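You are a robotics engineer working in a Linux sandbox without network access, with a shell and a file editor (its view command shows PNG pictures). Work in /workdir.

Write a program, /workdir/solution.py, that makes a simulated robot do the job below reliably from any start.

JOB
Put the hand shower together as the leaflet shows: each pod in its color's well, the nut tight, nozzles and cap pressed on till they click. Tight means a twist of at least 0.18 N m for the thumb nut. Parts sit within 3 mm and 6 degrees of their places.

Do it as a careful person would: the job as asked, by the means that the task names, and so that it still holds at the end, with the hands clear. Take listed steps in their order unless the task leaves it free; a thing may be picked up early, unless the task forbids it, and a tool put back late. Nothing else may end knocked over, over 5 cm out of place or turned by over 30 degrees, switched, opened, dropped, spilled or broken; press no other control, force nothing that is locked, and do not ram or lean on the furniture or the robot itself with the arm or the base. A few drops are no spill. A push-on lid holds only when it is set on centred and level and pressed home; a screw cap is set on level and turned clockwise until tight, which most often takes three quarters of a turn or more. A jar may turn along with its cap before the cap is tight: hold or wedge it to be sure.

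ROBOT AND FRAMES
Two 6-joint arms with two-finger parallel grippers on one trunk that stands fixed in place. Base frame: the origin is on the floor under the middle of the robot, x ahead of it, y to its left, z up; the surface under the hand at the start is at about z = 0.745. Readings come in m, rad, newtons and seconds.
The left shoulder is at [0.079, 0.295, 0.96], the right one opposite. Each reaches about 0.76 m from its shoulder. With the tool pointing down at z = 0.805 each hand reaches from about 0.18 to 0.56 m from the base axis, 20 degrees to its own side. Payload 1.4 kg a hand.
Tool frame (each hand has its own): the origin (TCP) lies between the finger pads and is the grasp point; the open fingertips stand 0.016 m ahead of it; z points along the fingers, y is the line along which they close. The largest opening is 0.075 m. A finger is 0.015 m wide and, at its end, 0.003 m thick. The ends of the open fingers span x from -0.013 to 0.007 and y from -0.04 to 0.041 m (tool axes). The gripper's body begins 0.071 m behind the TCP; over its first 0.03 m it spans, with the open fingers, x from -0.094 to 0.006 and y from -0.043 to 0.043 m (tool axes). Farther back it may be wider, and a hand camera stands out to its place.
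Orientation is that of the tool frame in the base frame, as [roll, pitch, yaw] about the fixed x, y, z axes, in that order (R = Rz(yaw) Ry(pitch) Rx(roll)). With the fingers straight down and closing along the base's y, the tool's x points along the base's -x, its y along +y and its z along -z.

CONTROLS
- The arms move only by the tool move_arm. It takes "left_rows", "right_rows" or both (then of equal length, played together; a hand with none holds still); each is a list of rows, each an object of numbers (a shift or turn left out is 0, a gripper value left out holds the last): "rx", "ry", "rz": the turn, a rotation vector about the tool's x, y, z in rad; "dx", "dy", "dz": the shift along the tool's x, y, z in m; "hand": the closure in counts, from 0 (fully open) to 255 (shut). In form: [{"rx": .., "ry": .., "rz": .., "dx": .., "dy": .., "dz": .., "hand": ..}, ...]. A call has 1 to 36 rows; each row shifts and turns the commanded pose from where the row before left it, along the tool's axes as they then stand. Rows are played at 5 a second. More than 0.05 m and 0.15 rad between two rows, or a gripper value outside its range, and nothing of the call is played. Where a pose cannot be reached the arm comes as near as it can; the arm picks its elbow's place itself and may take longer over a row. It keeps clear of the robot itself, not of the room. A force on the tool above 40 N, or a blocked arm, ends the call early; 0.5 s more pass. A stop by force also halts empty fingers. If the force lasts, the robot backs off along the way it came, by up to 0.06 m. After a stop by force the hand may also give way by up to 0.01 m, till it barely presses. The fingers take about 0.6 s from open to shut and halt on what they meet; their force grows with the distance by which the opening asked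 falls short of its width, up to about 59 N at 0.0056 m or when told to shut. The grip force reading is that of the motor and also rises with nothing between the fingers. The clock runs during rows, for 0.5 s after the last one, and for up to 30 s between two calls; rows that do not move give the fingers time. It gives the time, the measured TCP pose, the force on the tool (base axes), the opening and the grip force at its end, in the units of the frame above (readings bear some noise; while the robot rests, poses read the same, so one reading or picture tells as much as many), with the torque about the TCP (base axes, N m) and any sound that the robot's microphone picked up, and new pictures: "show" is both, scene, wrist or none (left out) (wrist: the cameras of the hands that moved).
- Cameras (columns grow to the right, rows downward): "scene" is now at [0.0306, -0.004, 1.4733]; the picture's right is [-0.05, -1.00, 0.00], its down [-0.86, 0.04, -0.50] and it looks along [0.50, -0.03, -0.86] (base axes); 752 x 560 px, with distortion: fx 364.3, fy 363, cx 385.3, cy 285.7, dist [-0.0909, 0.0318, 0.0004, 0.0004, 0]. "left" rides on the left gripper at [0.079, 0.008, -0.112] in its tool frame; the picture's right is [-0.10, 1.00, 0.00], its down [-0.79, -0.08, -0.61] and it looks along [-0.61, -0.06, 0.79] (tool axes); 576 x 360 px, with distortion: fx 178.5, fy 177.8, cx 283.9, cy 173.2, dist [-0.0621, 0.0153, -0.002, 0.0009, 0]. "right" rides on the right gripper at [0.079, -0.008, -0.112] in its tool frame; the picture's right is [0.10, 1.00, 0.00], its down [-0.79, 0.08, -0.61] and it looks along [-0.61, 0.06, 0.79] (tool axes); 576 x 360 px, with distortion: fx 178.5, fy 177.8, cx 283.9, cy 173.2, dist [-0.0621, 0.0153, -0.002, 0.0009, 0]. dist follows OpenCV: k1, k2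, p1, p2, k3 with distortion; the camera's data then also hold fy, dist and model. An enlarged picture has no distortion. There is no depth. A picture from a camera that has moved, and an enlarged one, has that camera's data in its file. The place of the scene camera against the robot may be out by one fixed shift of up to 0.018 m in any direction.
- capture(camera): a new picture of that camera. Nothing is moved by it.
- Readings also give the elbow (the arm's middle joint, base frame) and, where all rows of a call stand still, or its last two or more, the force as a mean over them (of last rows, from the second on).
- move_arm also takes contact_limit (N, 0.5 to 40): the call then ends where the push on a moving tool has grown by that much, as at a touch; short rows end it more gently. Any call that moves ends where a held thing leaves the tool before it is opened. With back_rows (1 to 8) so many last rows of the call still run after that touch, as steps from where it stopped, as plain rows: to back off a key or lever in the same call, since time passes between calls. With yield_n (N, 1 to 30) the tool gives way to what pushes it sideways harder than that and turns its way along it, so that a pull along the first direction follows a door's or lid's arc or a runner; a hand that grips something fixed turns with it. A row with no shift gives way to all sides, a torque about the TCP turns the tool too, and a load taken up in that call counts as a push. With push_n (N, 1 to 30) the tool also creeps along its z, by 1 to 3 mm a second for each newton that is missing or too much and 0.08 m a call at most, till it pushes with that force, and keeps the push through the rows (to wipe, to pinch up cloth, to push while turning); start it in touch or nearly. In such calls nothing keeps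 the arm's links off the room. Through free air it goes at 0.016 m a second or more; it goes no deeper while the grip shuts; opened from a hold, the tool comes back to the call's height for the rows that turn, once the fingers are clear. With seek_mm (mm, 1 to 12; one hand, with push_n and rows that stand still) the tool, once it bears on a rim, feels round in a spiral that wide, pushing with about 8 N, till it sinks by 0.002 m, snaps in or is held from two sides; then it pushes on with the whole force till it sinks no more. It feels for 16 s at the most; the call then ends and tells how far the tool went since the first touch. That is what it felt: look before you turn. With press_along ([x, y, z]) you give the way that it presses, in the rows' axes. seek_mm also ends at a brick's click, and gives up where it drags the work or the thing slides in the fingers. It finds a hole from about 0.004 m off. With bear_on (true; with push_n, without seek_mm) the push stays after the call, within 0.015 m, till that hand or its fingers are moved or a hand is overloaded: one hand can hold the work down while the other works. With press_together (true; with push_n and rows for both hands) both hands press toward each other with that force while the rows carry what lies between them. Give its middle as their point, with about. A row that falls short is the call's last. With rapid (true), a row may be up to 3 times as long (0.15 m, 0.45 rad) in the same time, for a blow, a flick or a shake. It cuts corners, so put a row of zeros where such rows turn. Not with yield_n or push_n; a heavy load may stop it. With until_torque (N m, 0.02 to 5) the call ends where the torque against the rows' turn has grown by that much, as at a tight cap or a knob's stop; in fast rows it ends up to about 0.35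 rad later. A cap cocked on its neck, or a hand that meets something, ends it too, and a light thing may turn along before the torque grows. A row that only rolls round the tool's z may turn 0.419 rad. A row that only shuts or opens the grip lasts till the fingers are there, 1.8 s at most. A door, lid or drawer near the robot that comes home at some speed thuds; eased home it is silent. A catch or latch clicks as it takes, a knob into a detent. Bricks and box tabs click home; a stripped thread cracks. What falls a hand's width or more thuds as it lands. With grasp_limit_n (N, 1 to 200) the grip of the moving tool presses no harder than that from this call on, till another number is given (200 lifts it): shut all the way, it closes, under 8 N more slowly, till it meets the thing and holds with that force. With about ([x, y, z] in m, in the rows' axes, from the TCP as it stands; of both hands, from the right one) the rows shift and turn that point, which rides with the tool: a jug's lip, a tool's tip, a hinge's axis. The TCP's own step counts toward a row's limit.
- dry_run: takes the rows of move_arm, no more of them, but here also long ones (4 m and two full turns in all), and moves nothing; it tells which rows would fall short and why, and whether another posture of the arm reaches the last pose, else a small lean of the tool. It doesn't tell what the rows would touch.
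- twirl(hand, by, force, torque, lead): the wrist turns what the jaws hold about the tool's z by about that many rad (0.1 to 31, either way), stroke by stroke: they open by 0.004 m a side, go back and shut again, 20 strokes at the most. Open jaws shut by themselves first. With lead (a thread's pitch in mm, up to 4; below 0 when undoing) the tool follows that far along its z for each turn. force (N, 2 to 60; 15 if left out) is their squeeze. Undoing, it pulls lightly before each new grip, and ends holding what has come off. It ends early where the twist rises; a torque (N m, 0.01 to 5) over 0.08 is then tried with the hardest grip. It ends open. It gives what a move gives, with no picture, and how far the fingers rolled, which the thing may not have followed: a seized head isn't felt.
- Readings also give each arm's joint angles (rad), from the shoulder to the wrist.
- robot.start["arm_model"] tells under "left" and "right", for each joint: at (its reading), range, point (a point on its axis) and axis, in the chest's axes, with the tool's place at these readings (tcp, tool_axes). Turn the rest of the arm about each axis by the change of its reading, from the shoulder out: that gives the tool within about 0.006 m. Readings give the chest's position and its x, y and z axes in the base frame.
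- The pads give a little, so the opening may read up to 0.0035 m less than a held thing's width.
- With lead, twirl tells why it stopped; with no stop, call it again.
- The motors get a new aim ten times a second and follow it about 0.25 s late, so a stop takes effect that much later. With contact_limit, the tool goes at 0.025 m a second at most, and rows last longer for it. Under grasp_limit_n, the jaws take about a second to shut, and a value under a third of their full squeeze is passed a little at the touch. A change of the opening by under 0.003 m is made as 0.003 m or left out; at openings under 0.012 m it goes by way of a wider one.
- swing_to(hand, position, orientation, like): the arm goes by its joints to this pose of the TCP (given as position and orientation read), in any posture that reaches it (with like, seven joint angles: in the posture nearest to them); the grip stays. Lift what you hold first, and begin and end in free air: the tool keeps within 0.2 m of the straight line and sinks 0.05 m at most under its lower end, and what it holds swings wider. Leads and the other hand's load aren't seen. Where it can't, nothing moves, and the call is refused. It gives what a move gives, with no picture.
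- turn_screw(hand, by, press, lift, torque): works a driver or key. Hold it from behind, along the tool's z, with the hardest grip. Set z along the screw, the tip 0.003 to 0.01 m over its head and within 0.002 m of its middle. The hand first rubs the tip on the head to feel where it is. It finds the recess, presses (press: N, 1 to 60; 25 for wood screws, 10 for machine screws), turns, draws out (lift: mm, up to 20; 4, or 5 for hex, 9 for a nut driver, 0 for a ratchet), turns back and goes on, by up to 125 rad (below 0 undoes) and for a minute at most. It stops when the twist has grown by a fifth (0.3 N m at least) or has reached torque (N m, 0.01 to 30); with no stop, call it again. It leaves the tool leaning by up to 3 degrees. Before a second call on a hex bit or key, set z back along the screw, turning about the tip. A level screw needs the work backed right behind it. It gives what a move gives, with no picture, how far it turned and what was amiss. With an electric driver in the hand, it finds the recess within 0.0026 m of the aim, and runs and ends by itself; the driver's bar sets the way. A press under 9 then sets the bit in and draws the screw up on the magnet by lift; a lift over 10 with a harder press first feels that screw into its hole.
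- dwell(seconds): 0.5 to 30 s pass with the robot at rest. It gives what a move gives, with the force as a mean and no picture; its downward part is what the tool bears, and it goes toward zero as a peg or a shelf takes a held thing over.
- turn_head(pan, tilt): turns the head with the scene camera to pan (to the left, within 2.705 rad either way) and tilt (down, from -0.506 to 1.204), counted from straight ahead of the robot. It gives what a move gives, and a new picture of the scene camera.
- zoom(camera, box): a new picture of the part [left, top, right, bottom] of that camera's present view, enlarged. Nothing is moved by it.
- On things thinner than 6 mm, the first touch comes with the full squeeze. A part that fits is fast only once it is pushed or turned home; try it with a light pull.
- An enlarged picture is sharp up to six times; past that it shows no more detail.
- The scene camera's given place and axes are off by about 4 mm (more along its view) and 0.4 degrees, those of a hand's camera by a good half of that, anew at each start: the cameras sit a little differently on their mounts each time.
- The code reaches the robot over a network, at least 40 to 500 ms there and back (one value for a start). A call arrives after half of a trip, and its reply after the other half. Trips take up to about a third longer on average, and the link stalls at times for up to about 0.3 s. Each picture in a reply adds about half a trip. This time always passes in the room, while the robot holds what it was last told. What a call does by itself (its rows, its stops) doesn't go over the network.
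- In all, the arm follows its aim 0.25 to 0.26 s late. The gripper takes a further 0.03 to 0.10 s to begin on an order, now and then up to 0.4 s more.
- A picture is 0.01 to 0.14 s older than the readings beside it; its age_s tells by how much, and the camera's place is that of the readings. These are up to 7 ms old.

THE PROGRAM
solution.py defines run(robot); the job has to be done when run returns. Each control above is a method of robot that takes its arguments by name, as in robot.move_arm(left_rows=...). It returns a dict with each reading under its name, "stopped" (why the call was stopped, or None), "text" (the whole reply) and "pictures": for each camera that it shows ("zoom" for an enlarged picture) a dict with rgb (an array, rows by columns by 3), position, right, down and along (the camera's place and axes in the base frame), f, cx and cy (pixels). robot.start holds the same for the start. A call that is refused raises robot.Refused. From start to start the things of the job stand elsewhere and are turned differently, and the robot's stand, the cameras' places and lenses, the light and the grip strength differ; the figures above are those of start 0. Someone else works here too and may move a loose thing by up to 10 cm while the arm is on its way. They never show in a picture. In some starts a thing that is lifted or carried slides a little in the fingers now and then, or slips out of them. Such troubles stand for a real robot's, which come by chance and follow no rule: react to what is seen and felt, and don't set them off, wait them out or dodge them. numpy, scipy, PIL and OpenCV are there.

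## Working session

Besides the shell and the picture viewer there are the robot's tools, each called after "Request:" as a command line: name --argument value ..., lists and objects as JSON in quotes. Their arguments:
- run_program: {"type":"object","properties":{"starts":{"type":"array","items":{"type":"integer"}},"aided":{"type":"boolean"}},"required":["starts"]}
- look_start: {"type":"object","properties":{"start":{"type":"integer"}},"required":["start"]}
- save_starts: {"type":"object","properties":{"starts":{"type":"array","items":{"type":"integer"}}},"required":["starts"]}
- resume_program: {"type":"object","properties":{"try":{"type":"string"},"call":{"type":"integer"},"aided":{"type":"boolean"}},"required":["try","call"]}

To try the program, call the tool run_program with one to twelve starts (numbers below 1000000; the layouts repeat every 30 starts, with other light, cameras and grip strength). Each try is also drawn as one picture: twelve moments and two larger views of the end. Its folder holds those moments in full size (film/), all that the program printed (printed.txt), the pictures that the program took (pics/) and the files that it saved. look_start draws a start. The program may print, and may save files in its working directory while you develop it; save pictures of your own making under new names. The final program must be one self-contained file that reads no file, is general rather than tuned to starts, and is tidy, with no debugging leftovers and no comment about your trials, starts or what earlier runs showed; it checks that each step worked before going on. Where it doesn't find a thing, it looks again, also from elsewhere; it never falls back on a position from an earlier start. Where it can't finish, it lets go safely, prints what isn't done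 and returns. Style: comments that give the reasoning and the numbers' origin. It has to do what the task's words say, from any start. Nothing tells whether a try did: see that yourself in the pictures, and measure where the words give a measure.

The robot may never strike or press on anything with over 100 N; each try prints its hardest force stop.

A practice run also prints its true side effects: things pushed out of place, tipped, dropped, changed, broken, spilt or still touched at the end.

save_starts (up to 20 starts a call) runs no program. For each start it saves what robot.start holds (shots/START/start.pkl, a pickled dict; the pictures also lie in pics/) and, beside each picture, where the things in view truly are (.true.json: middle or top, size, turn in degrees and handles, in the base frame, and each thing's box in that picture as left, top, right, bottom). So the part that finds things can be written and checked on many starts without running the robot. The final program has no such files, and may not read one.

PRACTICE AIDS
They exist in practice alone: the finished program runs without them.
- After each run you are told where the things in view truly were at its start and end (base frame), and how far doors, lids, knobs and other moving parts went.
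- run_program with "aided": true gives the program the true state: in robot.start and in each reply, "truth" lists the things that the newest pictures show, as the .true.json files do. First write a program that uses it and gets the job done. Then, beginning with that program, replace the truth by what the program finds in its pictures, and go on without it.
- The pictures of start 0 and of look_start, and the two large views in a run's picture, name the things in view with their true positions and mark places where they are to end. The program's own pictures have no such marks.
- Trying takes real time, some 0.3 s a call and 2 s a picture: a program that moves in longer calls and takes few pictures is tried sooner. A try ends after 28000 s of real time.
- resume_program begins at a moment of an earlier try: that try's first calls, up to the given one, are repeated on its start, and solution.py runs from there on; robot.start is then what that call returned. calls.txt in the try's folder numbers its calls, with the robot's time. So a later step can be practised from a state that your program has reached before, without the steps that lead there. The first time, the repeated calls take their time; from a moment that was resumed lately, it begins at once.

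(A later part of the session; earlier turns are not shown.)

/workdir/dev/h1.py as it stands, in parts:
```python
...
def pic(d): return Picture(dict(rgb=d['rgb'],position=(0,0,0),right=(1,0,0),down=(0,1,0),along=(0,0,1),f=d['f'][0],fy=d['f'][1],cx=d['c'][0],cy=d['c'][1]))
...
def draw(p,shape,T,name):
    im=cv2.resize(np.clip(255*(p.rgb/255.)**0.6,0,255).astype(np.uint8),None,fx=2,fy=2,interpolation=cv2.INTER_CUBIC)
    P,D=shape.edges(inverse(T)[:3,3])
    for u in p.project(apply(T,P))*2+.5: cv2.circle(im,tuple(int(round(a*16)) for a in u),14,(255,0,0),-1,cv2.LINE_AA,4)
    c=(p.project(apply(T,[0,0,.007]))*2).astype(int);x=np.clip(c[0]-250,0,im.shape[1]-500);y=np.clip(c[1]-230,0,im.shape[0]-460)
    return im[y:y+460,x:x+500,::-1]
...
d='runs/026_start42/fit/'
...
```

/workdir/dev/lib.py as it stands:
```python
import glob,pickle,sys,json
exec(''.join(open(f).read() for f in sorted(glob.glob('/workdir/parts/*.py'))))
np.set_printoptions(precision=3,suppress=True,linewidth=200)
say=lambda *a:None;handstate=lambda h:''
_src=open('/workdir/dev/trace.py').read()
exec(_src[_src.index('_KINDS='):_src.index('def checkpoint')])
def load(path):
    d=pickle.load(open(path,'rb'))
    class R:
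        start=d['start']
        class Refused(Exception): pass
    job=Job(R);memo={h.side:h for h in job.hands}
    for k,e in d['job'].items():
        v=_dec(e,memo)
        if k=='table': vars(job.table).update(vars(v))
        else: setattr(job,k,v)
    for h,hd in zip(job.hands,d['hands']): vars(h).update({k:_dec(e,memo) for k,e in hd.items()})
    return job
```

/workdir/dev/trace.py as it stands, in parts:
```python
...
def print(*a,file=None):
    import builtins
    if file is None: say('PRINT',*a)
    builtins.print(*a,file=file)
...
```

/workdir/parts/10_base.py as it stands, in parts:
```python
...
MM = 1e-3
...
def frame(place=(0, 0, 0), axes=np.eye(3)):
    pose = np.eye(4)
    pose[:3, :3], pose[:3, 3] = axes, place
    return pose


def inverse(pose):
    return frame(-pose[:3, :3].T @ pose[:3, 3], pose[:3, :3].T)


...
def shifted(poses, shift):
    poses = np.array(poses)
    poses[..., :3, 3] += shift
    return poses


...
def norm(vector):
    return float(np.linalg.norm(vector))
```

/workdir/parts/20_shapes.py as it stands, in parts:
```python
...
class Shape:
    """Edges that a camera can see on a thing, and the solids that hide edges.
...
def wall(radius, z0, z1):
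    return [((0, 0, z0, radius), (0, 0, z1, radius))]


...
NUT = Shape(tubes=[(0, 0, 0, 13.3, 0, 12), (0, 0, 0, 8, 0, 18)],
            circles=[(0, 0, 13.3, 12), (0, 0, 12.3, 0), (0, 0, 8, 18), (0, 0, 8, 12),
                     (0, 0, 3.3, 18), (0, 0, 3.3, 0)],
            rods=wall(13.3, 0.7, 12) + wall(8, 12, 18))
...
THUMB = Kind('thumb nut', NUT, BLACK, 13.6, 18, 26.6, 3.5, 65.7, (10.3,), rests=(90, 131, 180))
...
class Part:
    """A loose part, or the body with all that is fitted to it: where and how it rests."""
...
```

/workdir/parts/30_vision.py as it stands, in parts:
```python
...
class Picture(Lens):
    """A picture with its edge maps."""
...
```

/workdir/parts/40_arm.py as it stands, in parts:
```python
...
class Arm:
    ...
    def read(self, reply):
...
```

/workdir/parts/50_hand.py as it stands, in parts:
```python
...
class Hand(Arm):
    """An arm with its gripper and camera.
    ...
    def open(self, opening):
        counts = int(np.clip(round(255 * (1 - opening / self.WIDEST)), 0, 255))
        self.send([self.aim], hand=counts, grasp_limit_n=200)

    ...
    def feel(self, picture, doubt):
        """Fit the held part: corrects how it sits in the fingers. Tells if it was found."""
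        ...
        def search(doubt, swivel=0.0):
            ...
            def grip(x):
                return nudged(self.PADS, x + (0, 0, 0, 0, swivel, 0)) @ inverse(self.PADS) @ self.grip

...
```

```bash
cd /workdir && for s in 128 130 134 135 136 138 139 141 145 146 147; do echo == $s; awk '/take .* thumb nut/{p=1} p{print} / tighten/{if(p){exit}}' runs/027_start$s/log.txt | grep -E "feel|gauge|dip|stir|inspect|Trouble" | cut -c1-150 | head -14; done
```

```text
== 128
307   602    feel q0.51 dx [-0.7  0.2  0.0  0.0 -0.6  0.0] grip [ 2.3  0.2 18.2]
309   607   feel q0.50 dx [-0.0 -0.0 -0.0 -0.0 -0.2 -0.0] grip [ 2.2  0.2 18.2]
312   611     feel q0.50 dx [ 0.1 -0.0 -0.1  0.0 -0.0 -0.0] grip [ 2.3  0.2 18.1]
312   611    gauge [-2.3 -2.1] h 80.3 tcp[320.2  85.8  98.4] foot[318.2  87.3  80.3] lean 0.2 F[-0.5  0.0 -1.1] Mz -0.01 w 26.3
314   616     feel q0.49 dx [-0.0  0.0  0.0  0.0  0.1  0.0] grip [ 2.2  0.2 18.1]
314   616    gauge [-0.7 -0.2] h 80.5 tcp[318.9  84.0  98.5] foot[316.8  85.3  80.5] lean 0.6 F[-1.2 -1.1 -1.0] Mz -0.01 w 26.3
315   619    dip 0.01049 [ 2.2  0.2 18.1] tcp[317.4  83.9  89.3] foot[315.1  85.0  71.2] lean 1.5 F[-2.6 -3.5  1.3] Mz 0.02 w 26.3
316   619     feel q0.49 dx [ 0.1 -0.2 -0.1 -0.0 -0.6 -0.0] grip [ 2.3 -0.0 17.9]
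316   619    gauge [0.2 0.3] h 71.7 tcp[318.1  83.6  89.6] foot[315.7  84.5  71.7] lean 1.5 F[-2.6 -3.5  1.3] Mz 0.02 w 26.3
318   622     feel q0.50 dx [ 0.0  0.1 -0.2 -0.0 -0.4  0.0] grip [ 2.2  0.1 17.8]
318   622    gauge [0.1 0.3] h 71.9 tcp[319.1  83.1  89.7] foot[316.9  84.5  71.9] lean 0.8 F[3.6 4.0 1.3] Mz 0.02 w 26.3
322   628   inspect thumb nut q0.53 [-0.1  0.0  0.2 -0.0] model h 71.8
== 130
239   481    feel q0.56 dx [-0.0  0.3  2.0  0.0 -1.5 -0.0] grip [-1.8  0.3 21.2]
241   484   feel q0.58 dx [-0.3  0.0  0.5  0.0 -0.4  0.0] grip [-2.2  0.3 21.6]
244   488     feel q0.58 dx [-0.1 -0.0  0.1 -0.0 -0.1  0.0] grip [-2.3  0.3 21.7]
244   488    gauge [-2.9 -3.5] h 80.1 tcp[320.7 -95.2 102.0] foot[321.3 -94.0  80.1] lean 0.2 F[ 0.1 -0.2  0.2] Mz -0.03 w 26.2
246   493     feel q0.57 dx [ 0.0  0.0  0.0  0.0 -0.1 -0.0] grip [-2.3  0.3 21.7]
246   493    gauge [-1.6 -0.9] h 80.9 tcp[319.2 -97.7 102.8] foot[319.7 -96.8  80.9] lean 0.8 F[-2.0 -1.2 -0.9] Mz 0.03 w 26.2
247   497    dip 0.01092 [-2.3  0.3 21.7] tcp[ 315.8 -100.8   93.4] foot[ 315.7 -100.3   71.6] lean 2.6 F[-2.0 -1.6  2.5] Mz 0.02 w 26.2
248   497     feel q0.57 dx [-0.0  0.0 -0.0  0.0 -0.1 -0.0] grip [-2.3  0.3 21.7]
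248   497    gauge [1.5 1.6] h 71.7 tcp[316.5 -99.6  93.5] foot[316.4 -99.1  71.7] lean 2.5 F[-2.0 -1.6  2.5] Mz 0.02 w 26.2
250   500     feel q0.57 dx [-0.0 -0.0 -0.0  0.0 -0.0  0.0] grip [-2.4  0.3 21.7]
250   500    gauge [1.4 1.6] h 71.5 tcp[316.3 -98.6  93.3] foot[316.9 -97.5  71.5] lean 0.4 F[1.9 1.5 1.3] Mz 0.04 w 26.2
254   505   inspect thumb nut q0.16 [-0.2  0.3  3.4 -0.0] model h 71.8
256   511  !! assemble Trouble('the thumb nut is not in the fingers')
256   511  PRINT Trouble: the thumb nut is not in the fingers.
== 134
278   578    feel q0.45 dx [-1.5  0.6  1.6  0.0 -0.6 -0.0] grip [-1.2  0.6 21.4]
280   584   feel q0.45 dx [ 0.5 -0.1  2.1  0.0 -0.5  0.0] grip [-0.8  0.5 23.4]
283   588     feel q0.45 dx [-0.1  0.0  0.3 -0.0 -0.1 -0.0] grip [-1.0  0.5 23.7]
283   588    gauge [-1.8 -3.3] h 82.1 tcp[322.1  48.3 105.8] foot[322.3  49.2  82.1] lean 0.7 F[-0.9 -0.7 -0.1] Mz 0.02 w 26.2
285   593     feel q0.45 dx [-0.2 -0.0  0.2 -0.0 -0.1  0.0] grip [-1.2  0.5 23.9]
285   593    gauge [-1.6 -1.6] h 82.3 tcp[321.8  46.6 106.2] foot[322.1  47.5  82.3] lean 0.7 F[-0.6  0.0 -0.5] Mz -0.03 w 26.2
286   597    dip 0.01226 [-1.2  0.5 23.9] tcp[319.4  43.0  95.4] foot[319.4  43.4  71.5] lean 1.0 F[-1.0 -1.4  0.4] Mz 0.04 w 26.2
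287   597     feel q0.48 dx [-0.2  0.0  0.2 -0.0 -0.2 -0.0] grip [-1.4  0.5 24.1]
287   597    gauge [0.1 0.8] h 71.9 tcp[320.1  44.5  96.1] foot[320.2  45.1  71.9] lean 0.8 F[-1.0 -1.4  0.4] Mz 0.04 w 26.2
289   600     feel q0.43 dx [ 0.2 -0.1  0.1  0.0 -0.5  0.0] grip [-1.3  0.4 24.2]
289   600    gauge [-1.6 -2.1] h 67.2 tcp[322.6  46.9  91.4] foot[322.9  47.8  67.2] lean 1.0 F[ 3.3  3.8 -0.0] Mz -0.05 w 26.2
293   606   inspect thumb nut q0.47 [-0.0 -0.0 -0.0 -0.0] model h 71.8
== 135
267   465    feel q0.49 dx [-1.5  0.3  2.3  0.0 -0.2 -0.0] grip [-0.6  0.3 22.5]
269   471   feel q0.56 dx [ 0.0  0.0 -0.1 -0.0 -0.7 -0.0] grip [-0.7  0.3 22.4]
272   474     feel q0.54 dx [ 0.0 -0.0  0.0  0.0 -0.1  0.0] grip [-0.7  0.3 22.4]
272   474    gauge [-0.4 -3.0] h 82.1 tcp[373.4  39.6 104.5] foot[373.0  39.9  82.1] lean 0.3 F[-0.1 -0.3  0.2] Mz 0.04 w 26.9
274   478     feel q0.57 dx [-0.1  0.0  0.1  0.0 -0.1 -0.0] grip [-0.8  0.3 22.5]
274   478    gauge [-0.2 -1.3] h 82.4 tcp[372.9  38.4 104.9] foot[372.4  38.5  82.4] lean 0.1 F[ 0.3  0.0 -1.1] Mz -0.02 w 26.9
275   482    dip 0.01237 [-0.8  0.3 22.5] tcp[370.2  37.2  93.4] foot[369.4  36.9  70.9] lean 1.4 F[-0.7 -0.5  2.4] Mz -0.01 w 26.9
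276   482     feel q0.54 dx [ 0.1 -0.0 -0.1  0.0 -0.1  0.0] grip [-0.8  0.3 22.4]
276   482    gauge [1.5 1.0] h 71.6 tcp[371.7  36.3  94.0] foot[370.9  36.0  71.6] lean 1.4 F[-0.7 -0.5  2.4] Mz -0.01 w 26.9
278   484     feel q0.55 dx [ 0.0 -0.0 -0.1  0.0 -0.1  0.0] grip [-0.8  0.3 22.3]
278   484    gauge [1.3 1.0] h 71.9 tcp[372.0  35.8  94.3] foot[371.5  36.0  71.9] lean 0.4 F[2.2 3.8 1.2] Mz 0.00 w 26.9
282   489   inspect thumb nut q0.21 [-0.0 -0.6 -8.5 -0.0] model h 71.8
284   494  !! assemble Trouble('the thumb nut is not in the fingers')
284   494  PRINT Trouble: the thumb nut is not in the fingers.
== 136
282   493    feel q0.13 dx [-5.4  0.5  4.3  0.1  0.4 -0.4] grip [ 1.0 -0.1 20.0]
284   499   feel q0.43 dx [-0.1  0.0  0.0 -0.0 -0.2  0.0] grip [ 0.8 -0.1 20.1]
287   502     feel q0.47 dx [-0.0 -0.0 -0.0 -0.0 -0.1  0.0] grip [ 0.8 -0.2 20.0]
287   502    gauge [-1.7 -1.5] h 80.2 tcp[368.0  19.6 100.3] foot[367.6  19.0  80.2] lean 0.4 F[1.0 0.3 0.2] Mz 0.06 w 26.3
289   506     feel q0.45 dx [ 0.1  0.0  0.0  0.0  0.1 -0.0] grip [ 0.9 -0.1 20.1]
289   506    gauge [-1.0 -1.1] h 80.4 tcp[367.3  19.1 100.5] foot[366.9  18.5  80.4] lean 0.2 F[-1.6 -1.8 -0.7] Mz -0.01 w 26.3
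290   510    dip 0.0104 [ 0.9 -0.1 20.1] tcp[365.2  19.4  92.1] foot[364.4  18.6  72.1] lean 0.8 F[-1.1 -1.7  1.7] Mz -0.01 w 26.3
291   510     feel q0.13 dx [ 4.9  4.3  3.5 -0.2  0.0  1.0] grip [-2.9  0.1 25.3]
291   510    gauge [-2.2 -2.6] h 67.5 tcp[366.2  18.0  92.8] foot[367.9  20.1  67.5] lean 1.8 F[-1.1 -1.7  1.7] Mz -0.01 w 26.3
293   513     feel q0.55 dx [ 0.2  0.0  0.1  0.0 -0.6 -0.0] grip [-2.9  0.2 25.3]
293   513    gauge [-2.0 -2.4] h 67.4 tcp[366.1  17.2  92.7] foot[367.5  19.0  67.4] lean 1.4 F[-3.5 -3.2 -0.6] Mz 0.00 w 26.3
297   518   inspect thumb nut q0.64 [ 0.2  0.2 -0.3  0.0] model h 71.8
== 138
289   495    feel q0.18 dx [-7.9  1.1 -0.2  0.1 -2.2 -0.6] grip [ 1.1  0.2 16.1]
291   500   feel q0.47 dx [ 0.2 -0.0 -0.3 -0.0  0.2 -0.0] grip [ 1.3  0.2 15.8]
294   504     feel q0.48 dx [ 0.1 -0.0 -0.1 -0.0  0.1 -0.0] grip [ 1.4  0.2 15.7]
294   504    gauge [-0.9 -4.7] h 83.9 tcp[370.5  -0.6  99.6] foot[369.4  -1.5  83.9] lean 0.3 F[ 0.3 -0.6  1.1] Mz 0.01 w 26.5
296   508     feel q0.48 dx [ 0.0 -0.0 -0.0  0.0  0.0 -0.0] grip [ 1.4  0.1 15.7]
296   508    gauge [-1.5 -2.0] h 84.2 tcp[370.8  -2.9  99.9] foot[369.8  -4.0  84.2] lean 0.9 F[-1.7 -0.5 -0.8] Mz 0.02 w 26.5
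297   511    dip 0.01421 [ 1.4  0.1 15.7] tcp[369.6  -5.4  87.8] foot[368.3  -6.8  72.2] lean 1.8 F[-0.9 -1.9  1.0] Mz -0.03 w 26.5
298   511     feel q0.44 dx [-0.2 -0.0  0.5 -0.0  0.3 -0.0] grip [ 1.3  0.1 16.2]
298   511    gauge [0.3 0.2] h 71.6 tcp[368.9  -4.6  87.7] foot[367.6  -5.9  71.6] lean 2.1 F[-0.9 -1.9  1.0] Mz -0.03 w 26.5
300   514     feel q0.49 dx [ 0.2 -0.0 -0.4 -0.0 -0.9 -0.0] grip [ 1.4  0.1 15.8]
300   514    gauge [0.2 0.1] h 71.7 tcp[368.6  -5.1  87.5] foot[367.6  -6.1  71.7] lean 1.0 F[4.1 3.6 0.7] Mz -0.02 w 26.5
304   519   inspect thumb nut q0.59 [-0.1  0.1 -0.2  0.0] model h 71.8
== 139
353   666    feel q0.15 dx [-7.1  0.4  4.8 -0.3 -0.4  1.9] grip [ 0.3  0.0 22.1]
355   672   feel q0.21 dx [-3.4 -3.7 -6.9  0.3  0.2 -1.5] grip [ 0.4  0.2 22.0]
358   676     feel q0.22 dx [-3.6 -0.1 -6.6  0.2  1.9 -1.1] grip [ 0.4  0.1 22.0]
358   676    gauge [-3.0 -1.5] h 83.5 tcp[333.4 -18.0 105.5] foot[333.3 -18.2  83.5] lean 0.7 F[-0.5  0.1 -0.8] Mz -0.01 w 26.4
360   682     feel q0.19 dx [-4.6 -1.1 -6.5  0.1  1.4 -0.6] grip [ 0.4  0.1 22.0]
360   682    gauge [-1.4 -0.8] h 83.8 tcp[331.9 -18.4 105.8] foot[331.6 -18.6  83.8] lean 0.2 F[ 0.2  0.2 -1.3] Mz -0.04 w 26.4
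362   688     feel q0.21 dx [-4.3 -1.2 -6.4  0.2  0.6 -1.2] grip [ 0.4  0.1 22.0]
362   688    gauge [-1.6 -1.4] h 84.1 tcp[331.9 -17.9 106.0] foot[331.6 -18.1  84.1] lean 0.4 F[-0.7 -0.7  0.0] Mz 0.01 w 26.4
363   692    dip 0.01408 [ 0.4  0.1 22.0] tcp[328.6 -19.6  94.4] foot[327.8 -20.2  72.4] lean 1.3 F[-1.1 -1.0  2.0] Mz -0.03 w 26.4
364   692     feel q0.16 dx [-8.1  4.8 -4.2 -0.2  1.2  0.9] grip [ 0.5  0.0 21.8]
364   692    gauge [0.5 0.8] h 72.8 tcp[329.9 -19.1  94.6] foot[329.2 -19.9  72.8] lean 0.4 F[-1.1 -1.0  2.0] Mz -0.03 w 26.4
366   697     feel q0.16 dx [ -9.5  -2.6 -11.1   0.0   2.5   0.0] grip [-3.7  0.3 27.4]
366   697    gauge [-1.7 -2.8] h 66.8 tcp[330.6 -19.2  94.3] foot[332.2 -16.5  66.8] lean 1.8 F[-0.5  0.6  4.6] Mz -0.05 w 26.3
370   703   inspect thumb nut q0.50 [-0.0  0.1 -0.0  0.0] model h 71.8
== 141
328   580     feel q0.52 dx [-0.3  0.0 -1.0 -0.1  0.3  0.5] grip [ 1.8  0.1 20.9]
330   584     feel q0.55 dx [ 0.2 -0.0 -0.3 -0.1  0.3  0.4] grip [ 2.1  0.1 20.6]
347   625    feel q0.45 dx [ 0.6  0.1 -0.4 -0.0 -0.6 -0.0] grip [ 0.1  0.1 19.1]
349   628   feel q0.45 dx [-0.4  0.0  0.5 -0.0 -0.4 -0.0] grip [-0.3  0.1 19.5]
352   632     feel q0.45 dx [-0.0 -0.0  0.0 -0.0  0.0  0.0] grip [-0.3  0.0 19.5]
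352   632    gauge [-2.0  1.7] h 81.6 tcp[324.4  35.3 101.1] foot[324.3  35.3  81.6] lean 0.4 F[ 0.0  0.7 -0.4] Mz 0.01 w 26.7
353   635    dip 0.01157 [-0.3  0.0 19.5] tcp[323.0  37.2  91.8] foot[322.6  37.5  72.3] lean 1.1 F[-0.0  1.3  1.8] Mz -0.03 w 26.7
354   635     feel q0.42 dx [ 0.4  0.1 -0.2 -0.0 -1.1 -0.0] grip [-0.1  0.1 19.3]
354   635    gauge [ 0.2 -0.2] h 71.9 tcp[322.9  37.0  91.2] foot[322.4  37.4  71.9] lean 0.3 F[-0.0  1.3  1.8] Mz -0.03 w 26.7
356   638     feel q0.49 dx [ 0.0  0.0 -0.2  0.0 -0.6  0.0] grip [-0.2  0.1 19.1]
356   638    gauge [ 0.1 -0.2] h 72.1 tcp[323.2  36.8  91.2] foot[322.9  37.2  72.1] lean 0.6 F[1.0 0.1 6.2] Mz -0.02 w 26.6
360   643   inspect thumb nut q0.57 [-0.0  0.2  0.0 -0.0] model h 71.8
== 145
378   645    feel q0.43 dx [-1.4  0.1  0.1  0.0 -0.5  0.0] grip [-0.0  0.1 20.3]
380   649   feel q0.48 dx [-0.2 -0.0  0.2  0.0 -0.2  0.0] grip [-0.2  0.1 20.6]
383   653     feel q0.48 dx [-0.0 -0.0  0.0  0.0  0.1  0.0] grip [-0.2  0.0 20.6]
383   653    gauge [-1.7  1.7] h 80.3 tcp[366.6  29.6 100.9] foot[366.6  29.7  80.3] lean 0.1 F[-0.5 -1.5 -0.8] Mz 0.00 w 26.9
385   657     feel q0.46 dx [ 0.1  0.0  0.0  0.0  0.0 -0.0] grip [-0.2  0.1 20.6]
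385   657    gauge [-0.5 -0.6] h 80.5 tcp[365.9  31.8 101.1] foot[365.8  32.0  80.5] lean 0.6 F[0.7 1.5 0.6] Mz 0.02 w 26.9
386   660    dip 0.01047 [-0.2  0.1 20.6] tcp[364.6  31.1  91.7] foot[364.2  31.0  71.1] lean 1.1 F[-2.1 -3.0  0.6] Mz 0.01 w 26.9
387   660     feel q0.47 dx [ 0.1 -0.0 -0.1  0.0 -0.8  0.0] grip [-0.2  0.0 20.4]
387   660    gauge [0.6 0.3] h 72.5 tcp[364.2  30.7  92.9] foot[363.9  30.6  72.5] lean 0.6 F[-2.1 -3.0  0.6] Mz 0.01 w 26.9
389   663     feel q0.49 dx [-0.0 -0.0 -0.1  0.0 -0.2  0.0] grip [-0.2  0.0 20.4]
389   663    gauge [0.6 0.3] h 72.6 tcp[364.5  31.7  93.0] foot[364.3  31.8  72.6] lean 0.8 F[3.8 3.4 7.7] Mz 0.04 w 26.9
393   668   inspect thumb nut q0.66 [ 0.2  0.3 -0.5  0.0] model h 71.8
== 146
252   489    feel q0.44 dx [-1.1  0.1  0.3  0.0 -0.4  0.0] grip [ 1.3  0.1 17.3]
254   494   feel q0.50 dx [-0.2  0.0  0.2  0.0 -0.2  0.0] grip [ 1.1  0.1 17.6]
257   498     feel q0.50 dx [-0.0 -0.0 -0.0  0.0 -0.1 -0.0] grip [ 1.0  0.0 17.6]
257   498    gauge [ 0.4 -3.8] h 81.9 tcp[354.6  14.9  99.5] foot[353.8  14.2  81.9] lean 0.4 F[-0.4  0.7 -0.2] Mz -0.02 w 26.2
259   504     feel q0.50 dx [0.0 0.0 0.0 0.0 0.0 0.0] grip [ 1.1  0.1 17.6]
259   504    gauge [-1.6 -1.5] h 81.9 tcp[355.8  13.1  99.5] foot[355.1  12.3  81.9] lean 0.9 F[-0.5 -1.2 -1.0] Mz 0.03 w 26.2
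260   507    dip 0.01187 [ 1.1  0.1 17.6] tcp[352.7  10.7  89.4] foot[351.7   9.5  71.8] lean 1.2 F[-0.9 -1.6  1.4] Mz -0.04 w 26.2
261   507     feel q0.48 dx [ 0.1 -0.1 -0.2 -0.0 -1.0 -0.0] grip [ 1.1 -0.1 17.4]
261   507    gauge [0.3 0.4] h 72.2 tcp[353.9  11.3  89.6] foot[353.0  10.1  72.2] lean 0.7 F[-0.9 -1.6  1.4] Mz -0.04 w 26.2
263   510     feel q0.50 dx [-0.1 -0.0 -0.0 -0.0 -0.5 -0.0] grip [ 0.9 -0.1 17.4]
263   510    gauge [0.2 0.4] h 72.2 tcp[354.8  11.4  89.6] foot[354.0  10.4  72.2] lean 0.8 F[-4.5 -4.3  1.4] Mz -0.05 w 26.2
267   516   inspect thumb nut q0.66 [ 0.1  0.2 -0.4  0.0] model h 71.8
== 147
286   568    feel q0.21 dx [-7.1  0.0 -4.2  0.1 -1.5 -0.9] grip [-0.3  0.4 18.3]
288   573   feel q0.51 dx [-1.2  0.1  1.7 -0.0 -0.7 -0.0] grip [-1.6  0.4 20.0]
291   577     feel q0.51 dx [-0.2  0.0  0.2  0.0 -0.1 -0.0] grip [-1.8  0.4 20.1]
291   577    gauge [ 0.9 -2.6] h 81.9 tcp[350.2   9.2 102.0] foot[350.9  10.9  81.9] lean 0.5 F[-0.4 -0.7  0.0] Mz 0.00 w 26.5
293   582     feel q0.50 dx [-0.1  0.0  0.3 -0.0 -0.1 -0.0] grip [-1.9  0.4 20.4]
293   582    gauge [-0.4 -1.0] h 81.8 tcp[350.8   8.0 102.2] foot[351.7   9.7  81.8] lean 0.5 F[-1.7 -1.2 -0.2] Mz 0.00 w 26.5
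295   587     feel q0.52 dx [-0.1  0.0  0.0  0.0 -0.1  0.0] grip [-2.1  0.4 20.4]
295   587    gauge [-1.2 -0.4] h 81.6 tcp[351.1   8.1 102.1] foot[352.1   9.8  81.6] lean 0.8 F[0.8 1.9 0.7] Mz 0.00 w 26.5
297   592     feel q0.51 dx [-0.0 -0.0  0.1 -0.0 -0.1  0.0] grip [-2.1  0.4 20.5]
297   592    gauge [-0.5 -0.2] h 81.9 tcp[350.4   7.9 102.4] foot[351.4   9.6  81.9] lean 0.7 F[ 1.0  0.8 -0.1] Mz 0.00 w 26.5
299   597     feel q0.51 dx [-0.0 -0.0  0.1 -0.0  0.0  0.0] grip [-2.1  0.4 20.6]
299   597    gauge [-0.8 -0.8] h 81.4 tcp[350.8   8.4 102.0] foot[351.9  10.1  81.4] lean 0.8 F[0.8 1.4 0.0] Mz -0.03 w 26.5
300   600    dip 0.01142 [-2.1  0.4 20.6] tcp[348.4   7.0  92.1] foot[349.1   8.4  71.4] lean 0.8 F[-1.4 -1.7  0.3] Mz 0.01 w 26.5
301   600     feel q0.52 dx [-0.0  0.0 -0.1 -0.0 -0.1 -0.0] grip [-2.2  0.4 20.6]
```

```bash
cd /workdir && cat > dev/i1.py <<'E'
exec(open('/workdir/dev/h1.py').read().split("d='runs/026")[0])
import re
items=[]
for run in sorted(glob.glob('runs/02[357]_start*')+glob.glob('runs/019_start*')):
    try: L=open(run+'/log.txt').read().splitlines()
    except: continue
    for i,l in enumerate(L):
        m=re.search(r'inspect thumb nut q(\S+) .*model h 71.8',l)
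        if m and float(m.group(1))>.4:
            g=[k for k in L[:i] if ' gauge ' in k][-2:]
            for k in g:
                n=int(k.split()[0]);f=f'{run}/fit/{n:03d}.pkl'
                try: d=pickle.load(open(f,'rb'))
                except: continue
                B=d['rec'][-1]['T'];N=d['rec'][0]['T'];h=d['rec'][0]['hand']
                if len(d['rec'])<2 or d['rec'][-1]['q']<.3: continue
                items.append(dict(f=f,rgb=d['rgb'],fo=d['f'],c=d['c'],B=B,hand=h));print(f,len(d['rec']),'%.2f'%d['rec'][-1]['q'])
            break
pickle.dump(items,open('dev/heldnuts.pkl','wb'));print(len(items))
ims=[]
for it in items[-16::2]:
    p=pic(dict(rgb=it['rgb'],f=it['fo'],c=it['c']));ims.append(draw(p,NUT,it['B']@frame((0,0,.0718)),''))
cv2.imwrite('v/a.png',np.vstack([np.hstack(ims[:4]),np.hstack(ims[4:8])]))
E
./py dev/i1.py | tail -50
```

```text
runs/027_start128/fit/316.pkl 2 0.66
runs/027_start128/fit/318.pkl 2 0.68
runs/027_start134/fit/287.pkl 2 0.65
runs/027_start134/fit/289.pkl 2 0.67
runs/027_start135/fit/320.pkl 2 0.69
runs/027_start135/fit/322.pkl 2 0.66
runs/027_start136/fit/291.pkl 13 0.77
runs/027_start136/fit/293.pkl 2 0.80
runs/027_start138/fit/298.pkl 2 0.69
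runs/027_start138/fit/300.pkl 2 0.66
runs/027_start139/fit/364.pkl 13 0.63
runs/027_start139/fit/366.pkl 13 0.65
runs/027_start141/fit/354.pkl 2 0.66
runs/027_start141/fit/356.pkl 2 0.62
runs/027_start145/fit/387.pkl 2 0.72
runs/027_start145/fit/389.pkl 2 0.73
runs/027_start146/fit/261.pkl 2 0.71
runs/027_start146/fit/263.pkl 2 0.73
18
```

View /workdir/v/a.png

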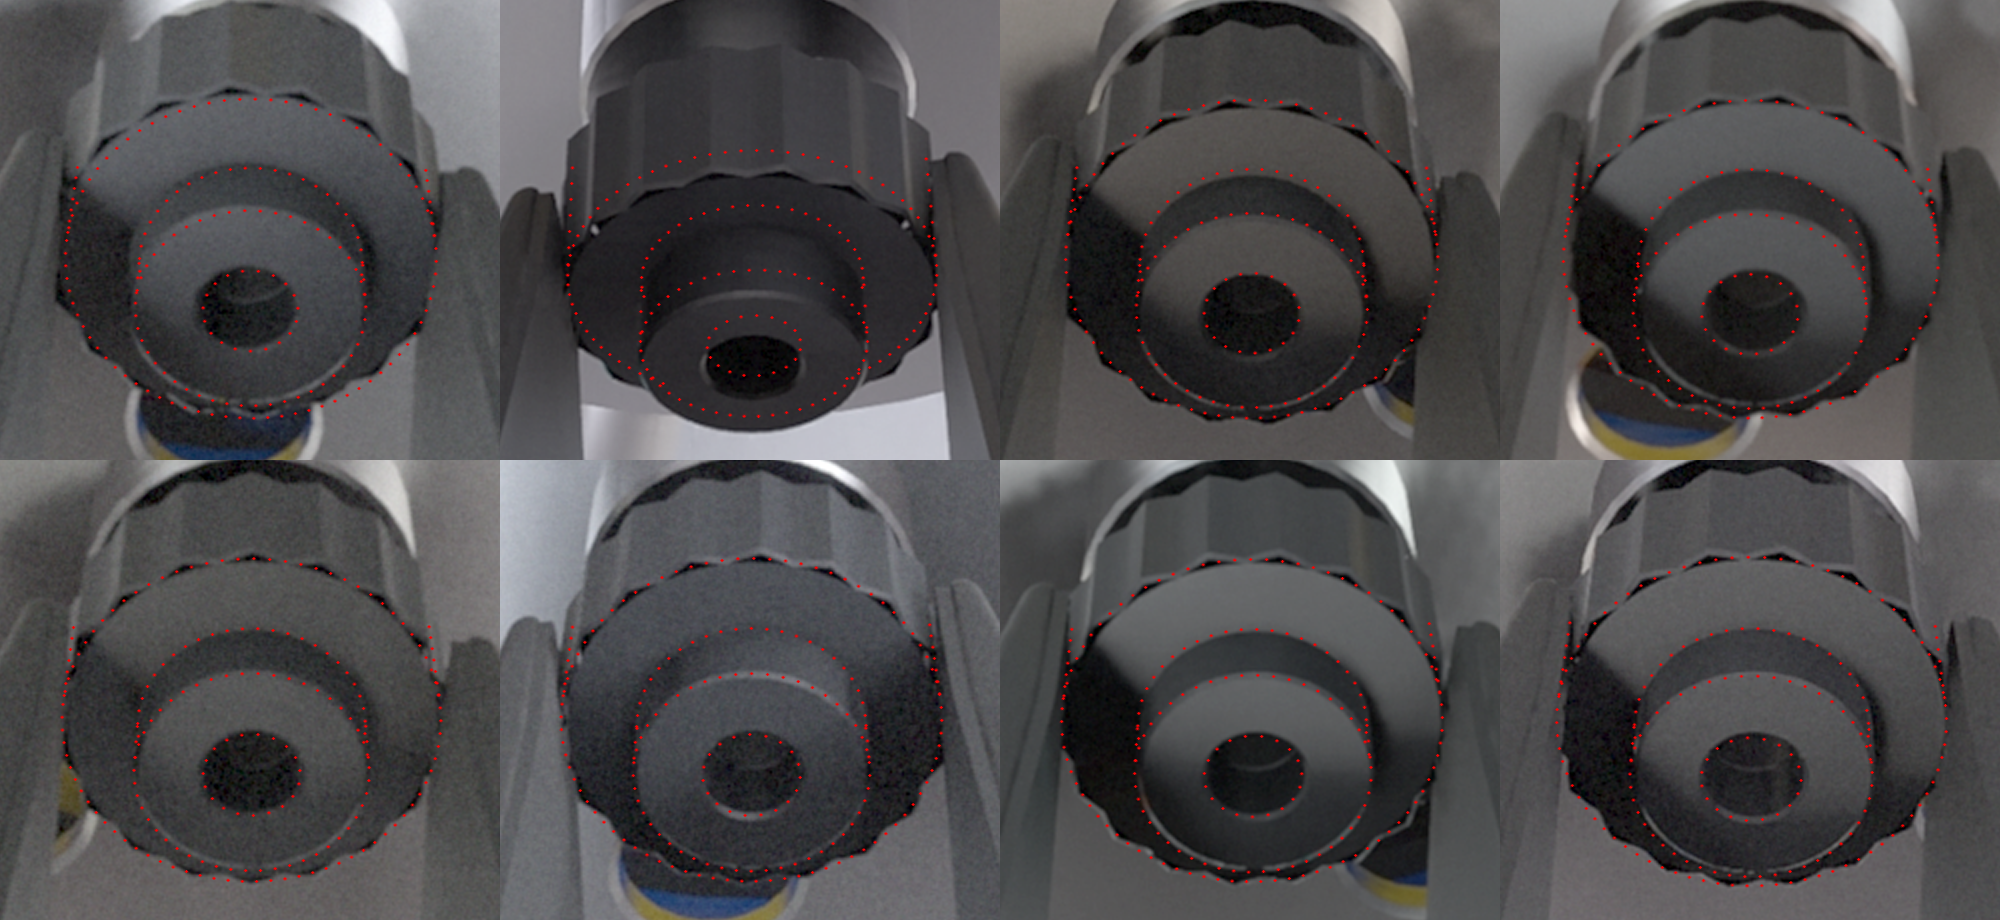

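```bash
cd /workdir && cat > dev/i2.py <<'E'
exec(open('/workdir/dev/h1.py').read().split("d='runs/026")[0])
items=[it for it in pickle.load(open('dev/heldnuts.pkl','rb')) if '135/fit/320' not in it['f']]
for it in items: it['p']=pic(dict(rgb=it['rgb'],f=it['fo'],c=it['c']))
class H(Hand):
    def __init__(s,h,shape):
        s.width,s.mount=h['width'],h['mount'];s.held=Part(THUMB,(0,0),shape=shape)
def test(shape,name):
    E=[];Q=[]
    for it in items:
        h=H(it['hand'],shape);T=it['B']@frame((0,0,.0718));g=h.mount@T;g[:3,:3]=it['hand']['grip'][:3,:3]
        u=(g[:3,3]+g[:3,2]*.012-h.mount[:3,3]);u/=norm(u);e=[]
        for d in (-5,0,5):
            h.grip=shifted(g,u*d*MM)
            for doubt in (1.5,1.5,.7): h.feel(it['p'],doubt*MM)
            e.append((h.grip[:3,3]+h.grip[:3,2]*.012-g[:3,3]-g[:3,2]*.012)@u*1e3);Q.append(qq[0])
        E.append(e)
    E=np.array(E);print(name,'q %.2f'%np.mean(Q),'mean',E.mean(0).round(1),'sd',E.std(0).round(1),'|',' '.join('%.0f/%.0f'%(e[0],e[2]) for e in E),flush=True)
qq=[0];_f=Picture.fit
def ff(s,*a,**k): m=_f(s,*a,**k);qq[0]=m.quality;return m
Picture.fit=ff
Hand.SURE=0.3
def make(rk,zk,rb,rb2,zb2,rh,zh,knurl=True,foot=True):
    return Shape(tubes=[(0,0,0,13,0,12),(0,0,0,8,0,18)],circles=[(0,0,rk,zk)]*knurl+[(0,0,12.3,0)]*foot+[(0,0,rb,18),(0,0,rb2,zb2),(0,0,rh,zh)],rods=wall(13.3,.7,12)*knurl+wall(8,12,18))
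if __name__=='__main__':
  test(NUT,'old')
  test(make(13.0,12.4,8.05,8,12.2,3.27,17.85),'A')
  test(make(12.8,12.4,8.05,8,12.2,3.27,17.85),'B')
  test(make(12.8,12.4,8.05,8,12.2,3.27,17.85,False,False),'C')
  test(make(12.8,12.4,8.0,8,12.2,3.27,17.85,False,False),'D')
E
./py dev/i2.py
```

```text
old q 0.49 mean [-1.2  1.1  4.6] sd [1.4 2.3 2. ] | -0/5 -0/5 -6/0 -1/6 -1/4 -1/5 1/6 -1/5 -1/6 -2/6 -1/6 -2/0 -1/1 -1/6 -1/6 -1/5 -1/5
A q 0.55 mean [-0.7 -0.3 -0.1] sd [1.6 1.3 1.4] | 0/0 0/0 -6/-6 -0/0 -4/1 -0/-0 -0/0 -0/0 0/0 -0/0 -0/0 -0/0 -0/0 -0/-0 -0/-0 -0/0 0/0
B q 0.48 mean [-1.9 -1.7 -0. ] sd [1.  0.9 1.9] | -1/-0 -2/0 -6/-7 -2/1 -1/2 -2/1 -2/0 -2/1 -1/1 -2/1 -2/1 -2/-1 -1/-0 -2/-2 -2/-1 -2/1 -2/1
C q 0.54 mean [-2.1  0.4  2.4] sd [1.2 0.4 1.8] | -1/1 -1/1 -5/2 -2/1 -2/3 -2/5 -1/5 -3/1 -2/5 -3/5 -4/5 -3/1 -1/1 -2/1 -1/1 -2/1 -1/1
D q 0.54 mean [-2.6  0.1  2.2] sd [1.1 0.4 1.7] | -2/1 -1/1 -5/3 -2/1 -2/4 -3/4 -1/5 -4/1 -2/5 -4/5 -4/5 -3/1 -1/1 -3/1 -2/2 -2/1 -1/1
```

```bash
cd /workdir && cat > dev/i3.py <<'E'
exec(open('/workdir/dev/i2.py').read().split("if __name__")[0])
shape=make(13.0,12.4,8.05,8,12.2,3.27,17.85)
for s,ns in ((130,(239,241,244,246,248,250)),(135,(267,269,272,274,276,278)),(147,(286,288,291,299,301,303)),(134,(278,280,283,285,287,289)),(139,(353,355,358,360,364,366)),(136,(282,284,287,291,293))):
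    out=[]
    for n in ns:
        try: d=pickle.load(open(f'runs/027_start{s}/fit/{n:03d}.pkl','rb'))
        except: continue
        hd=d['rec'][0]['hand'];h=H(hd,shape);h.grip=hd['grip'];h.feel(pic(d),1.5*MM);a=h.grip[2,3];h.feel(pic(d),1.5*MM)
        N=inverse(d['rec'][-1]['T'])@inverse(h.mount)@h.grip
        out.append('%d: %.1f>%.1f>%.1f q%.2f %s'%(n,hd['grip'][2,3]*1e3,a*1e3,h.grip[2,3]*1e3,qq[0],(N[:3,3]*1e3).round(1) if d['rec'][-1]['cov'].shape[0]==9 else ''))
    print(s,*out,sep='\n  ')
E
./py dev/i3.py
```

```text
130
  239: 19.3>17.7>17.4 q0.61 
  241: 21.2>18.0>17.3 q0.62 
  244: 21.6>18.3>17.5 q0.62 [ 1.1 -1.5 84.5]
  246: 21.7>18.4>17.5 q0.60 [-1.   0.5 85.3]
  248: 21.7>18.4>17.6 q0.60 [-2.6  4.  76.1]
  250: 21.7>18.1>17.4 q0.62 [-2.7  4.1 76. ]
135
  267: 20.2>18.7>18.4 q0.56 
  269: 22.5>20.2>18.9 q0.59 
  272: 22.4>20.1>18.9 q0.58 [-0.   2.6 85.7]
  274: 22.4>20.1>19.6 q0.57 [ 1.3  1.6 85.3]
  276: 22.5>20.5>19.6 q0.59 [ 2.6 -1.  74.5]
  278: 22.4>20.5>19.5 q0.58 [ 2.8 -0.9 74.8]
147
  286: 18.2>16.3>16.0 q0.44 
  288: 18.3>16.6>16.1 q0.55 
  291: 20.0>17.1>16.3 q0.55 [-0.7 -2.3 85.8]
  299: 20.5>17.8>16.6 q0.55 [ 1.3 -0.8 85.4]
  301: 20.6>17.6>16.4 q0.53 [ 3.6 -3.3 76.2]
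  303: 20.6>17.6>16.4 q0.54 [ 3.4 -3.4 76. ]
134
  278: 19.8>17.2>16.9 q0.49 
  280: 21.4>20.3>19.7 q0.54 
  283: 23.4>20.7>19.9 q0.53 [-0.5  1.2 85.9]
  285: 23.7>20.5>19.8 q0.57 [ 0.4 -0.5 86.4]
  287: 23.9>20.9>20.0 q0.54 [ 0.7 -3.3 76.1]
  289: 24.1>20.6>19.9 q0.58 [ 0.1  0.1 71.6]
139
  353: 21.3>22.3>22.5 q0.40 
  355: 22.1>22.5>22.6 q0.47 
  358: 22.0>22.6>22.8 q0.47 [-0.8  3.8 82.7]
  360: 22.0>22.5>22.6 q0.47 [-0.6  2.  83.1]
  364: 22.0>22.6>22.8 q0.48 [-0.1  0.2 71.7]
  366: 21.8>22.4>22.6 q0.47 [-0.1  0.1 71.7]
136
  282: 19.7>20.6>20.7 q0.50 
  284: 20.0>20.5>20.6 q0.55 
  287: 20.1>20.5>20.5 q0.58 [-1.9  1.8 79.8]
  291: 20.1>20.5>20.7 q0.57 [-0.2  0.3 72.1]
  293: 25.3>21.7>20.8 q0.54 [-0.4  0.3 71.9]
```

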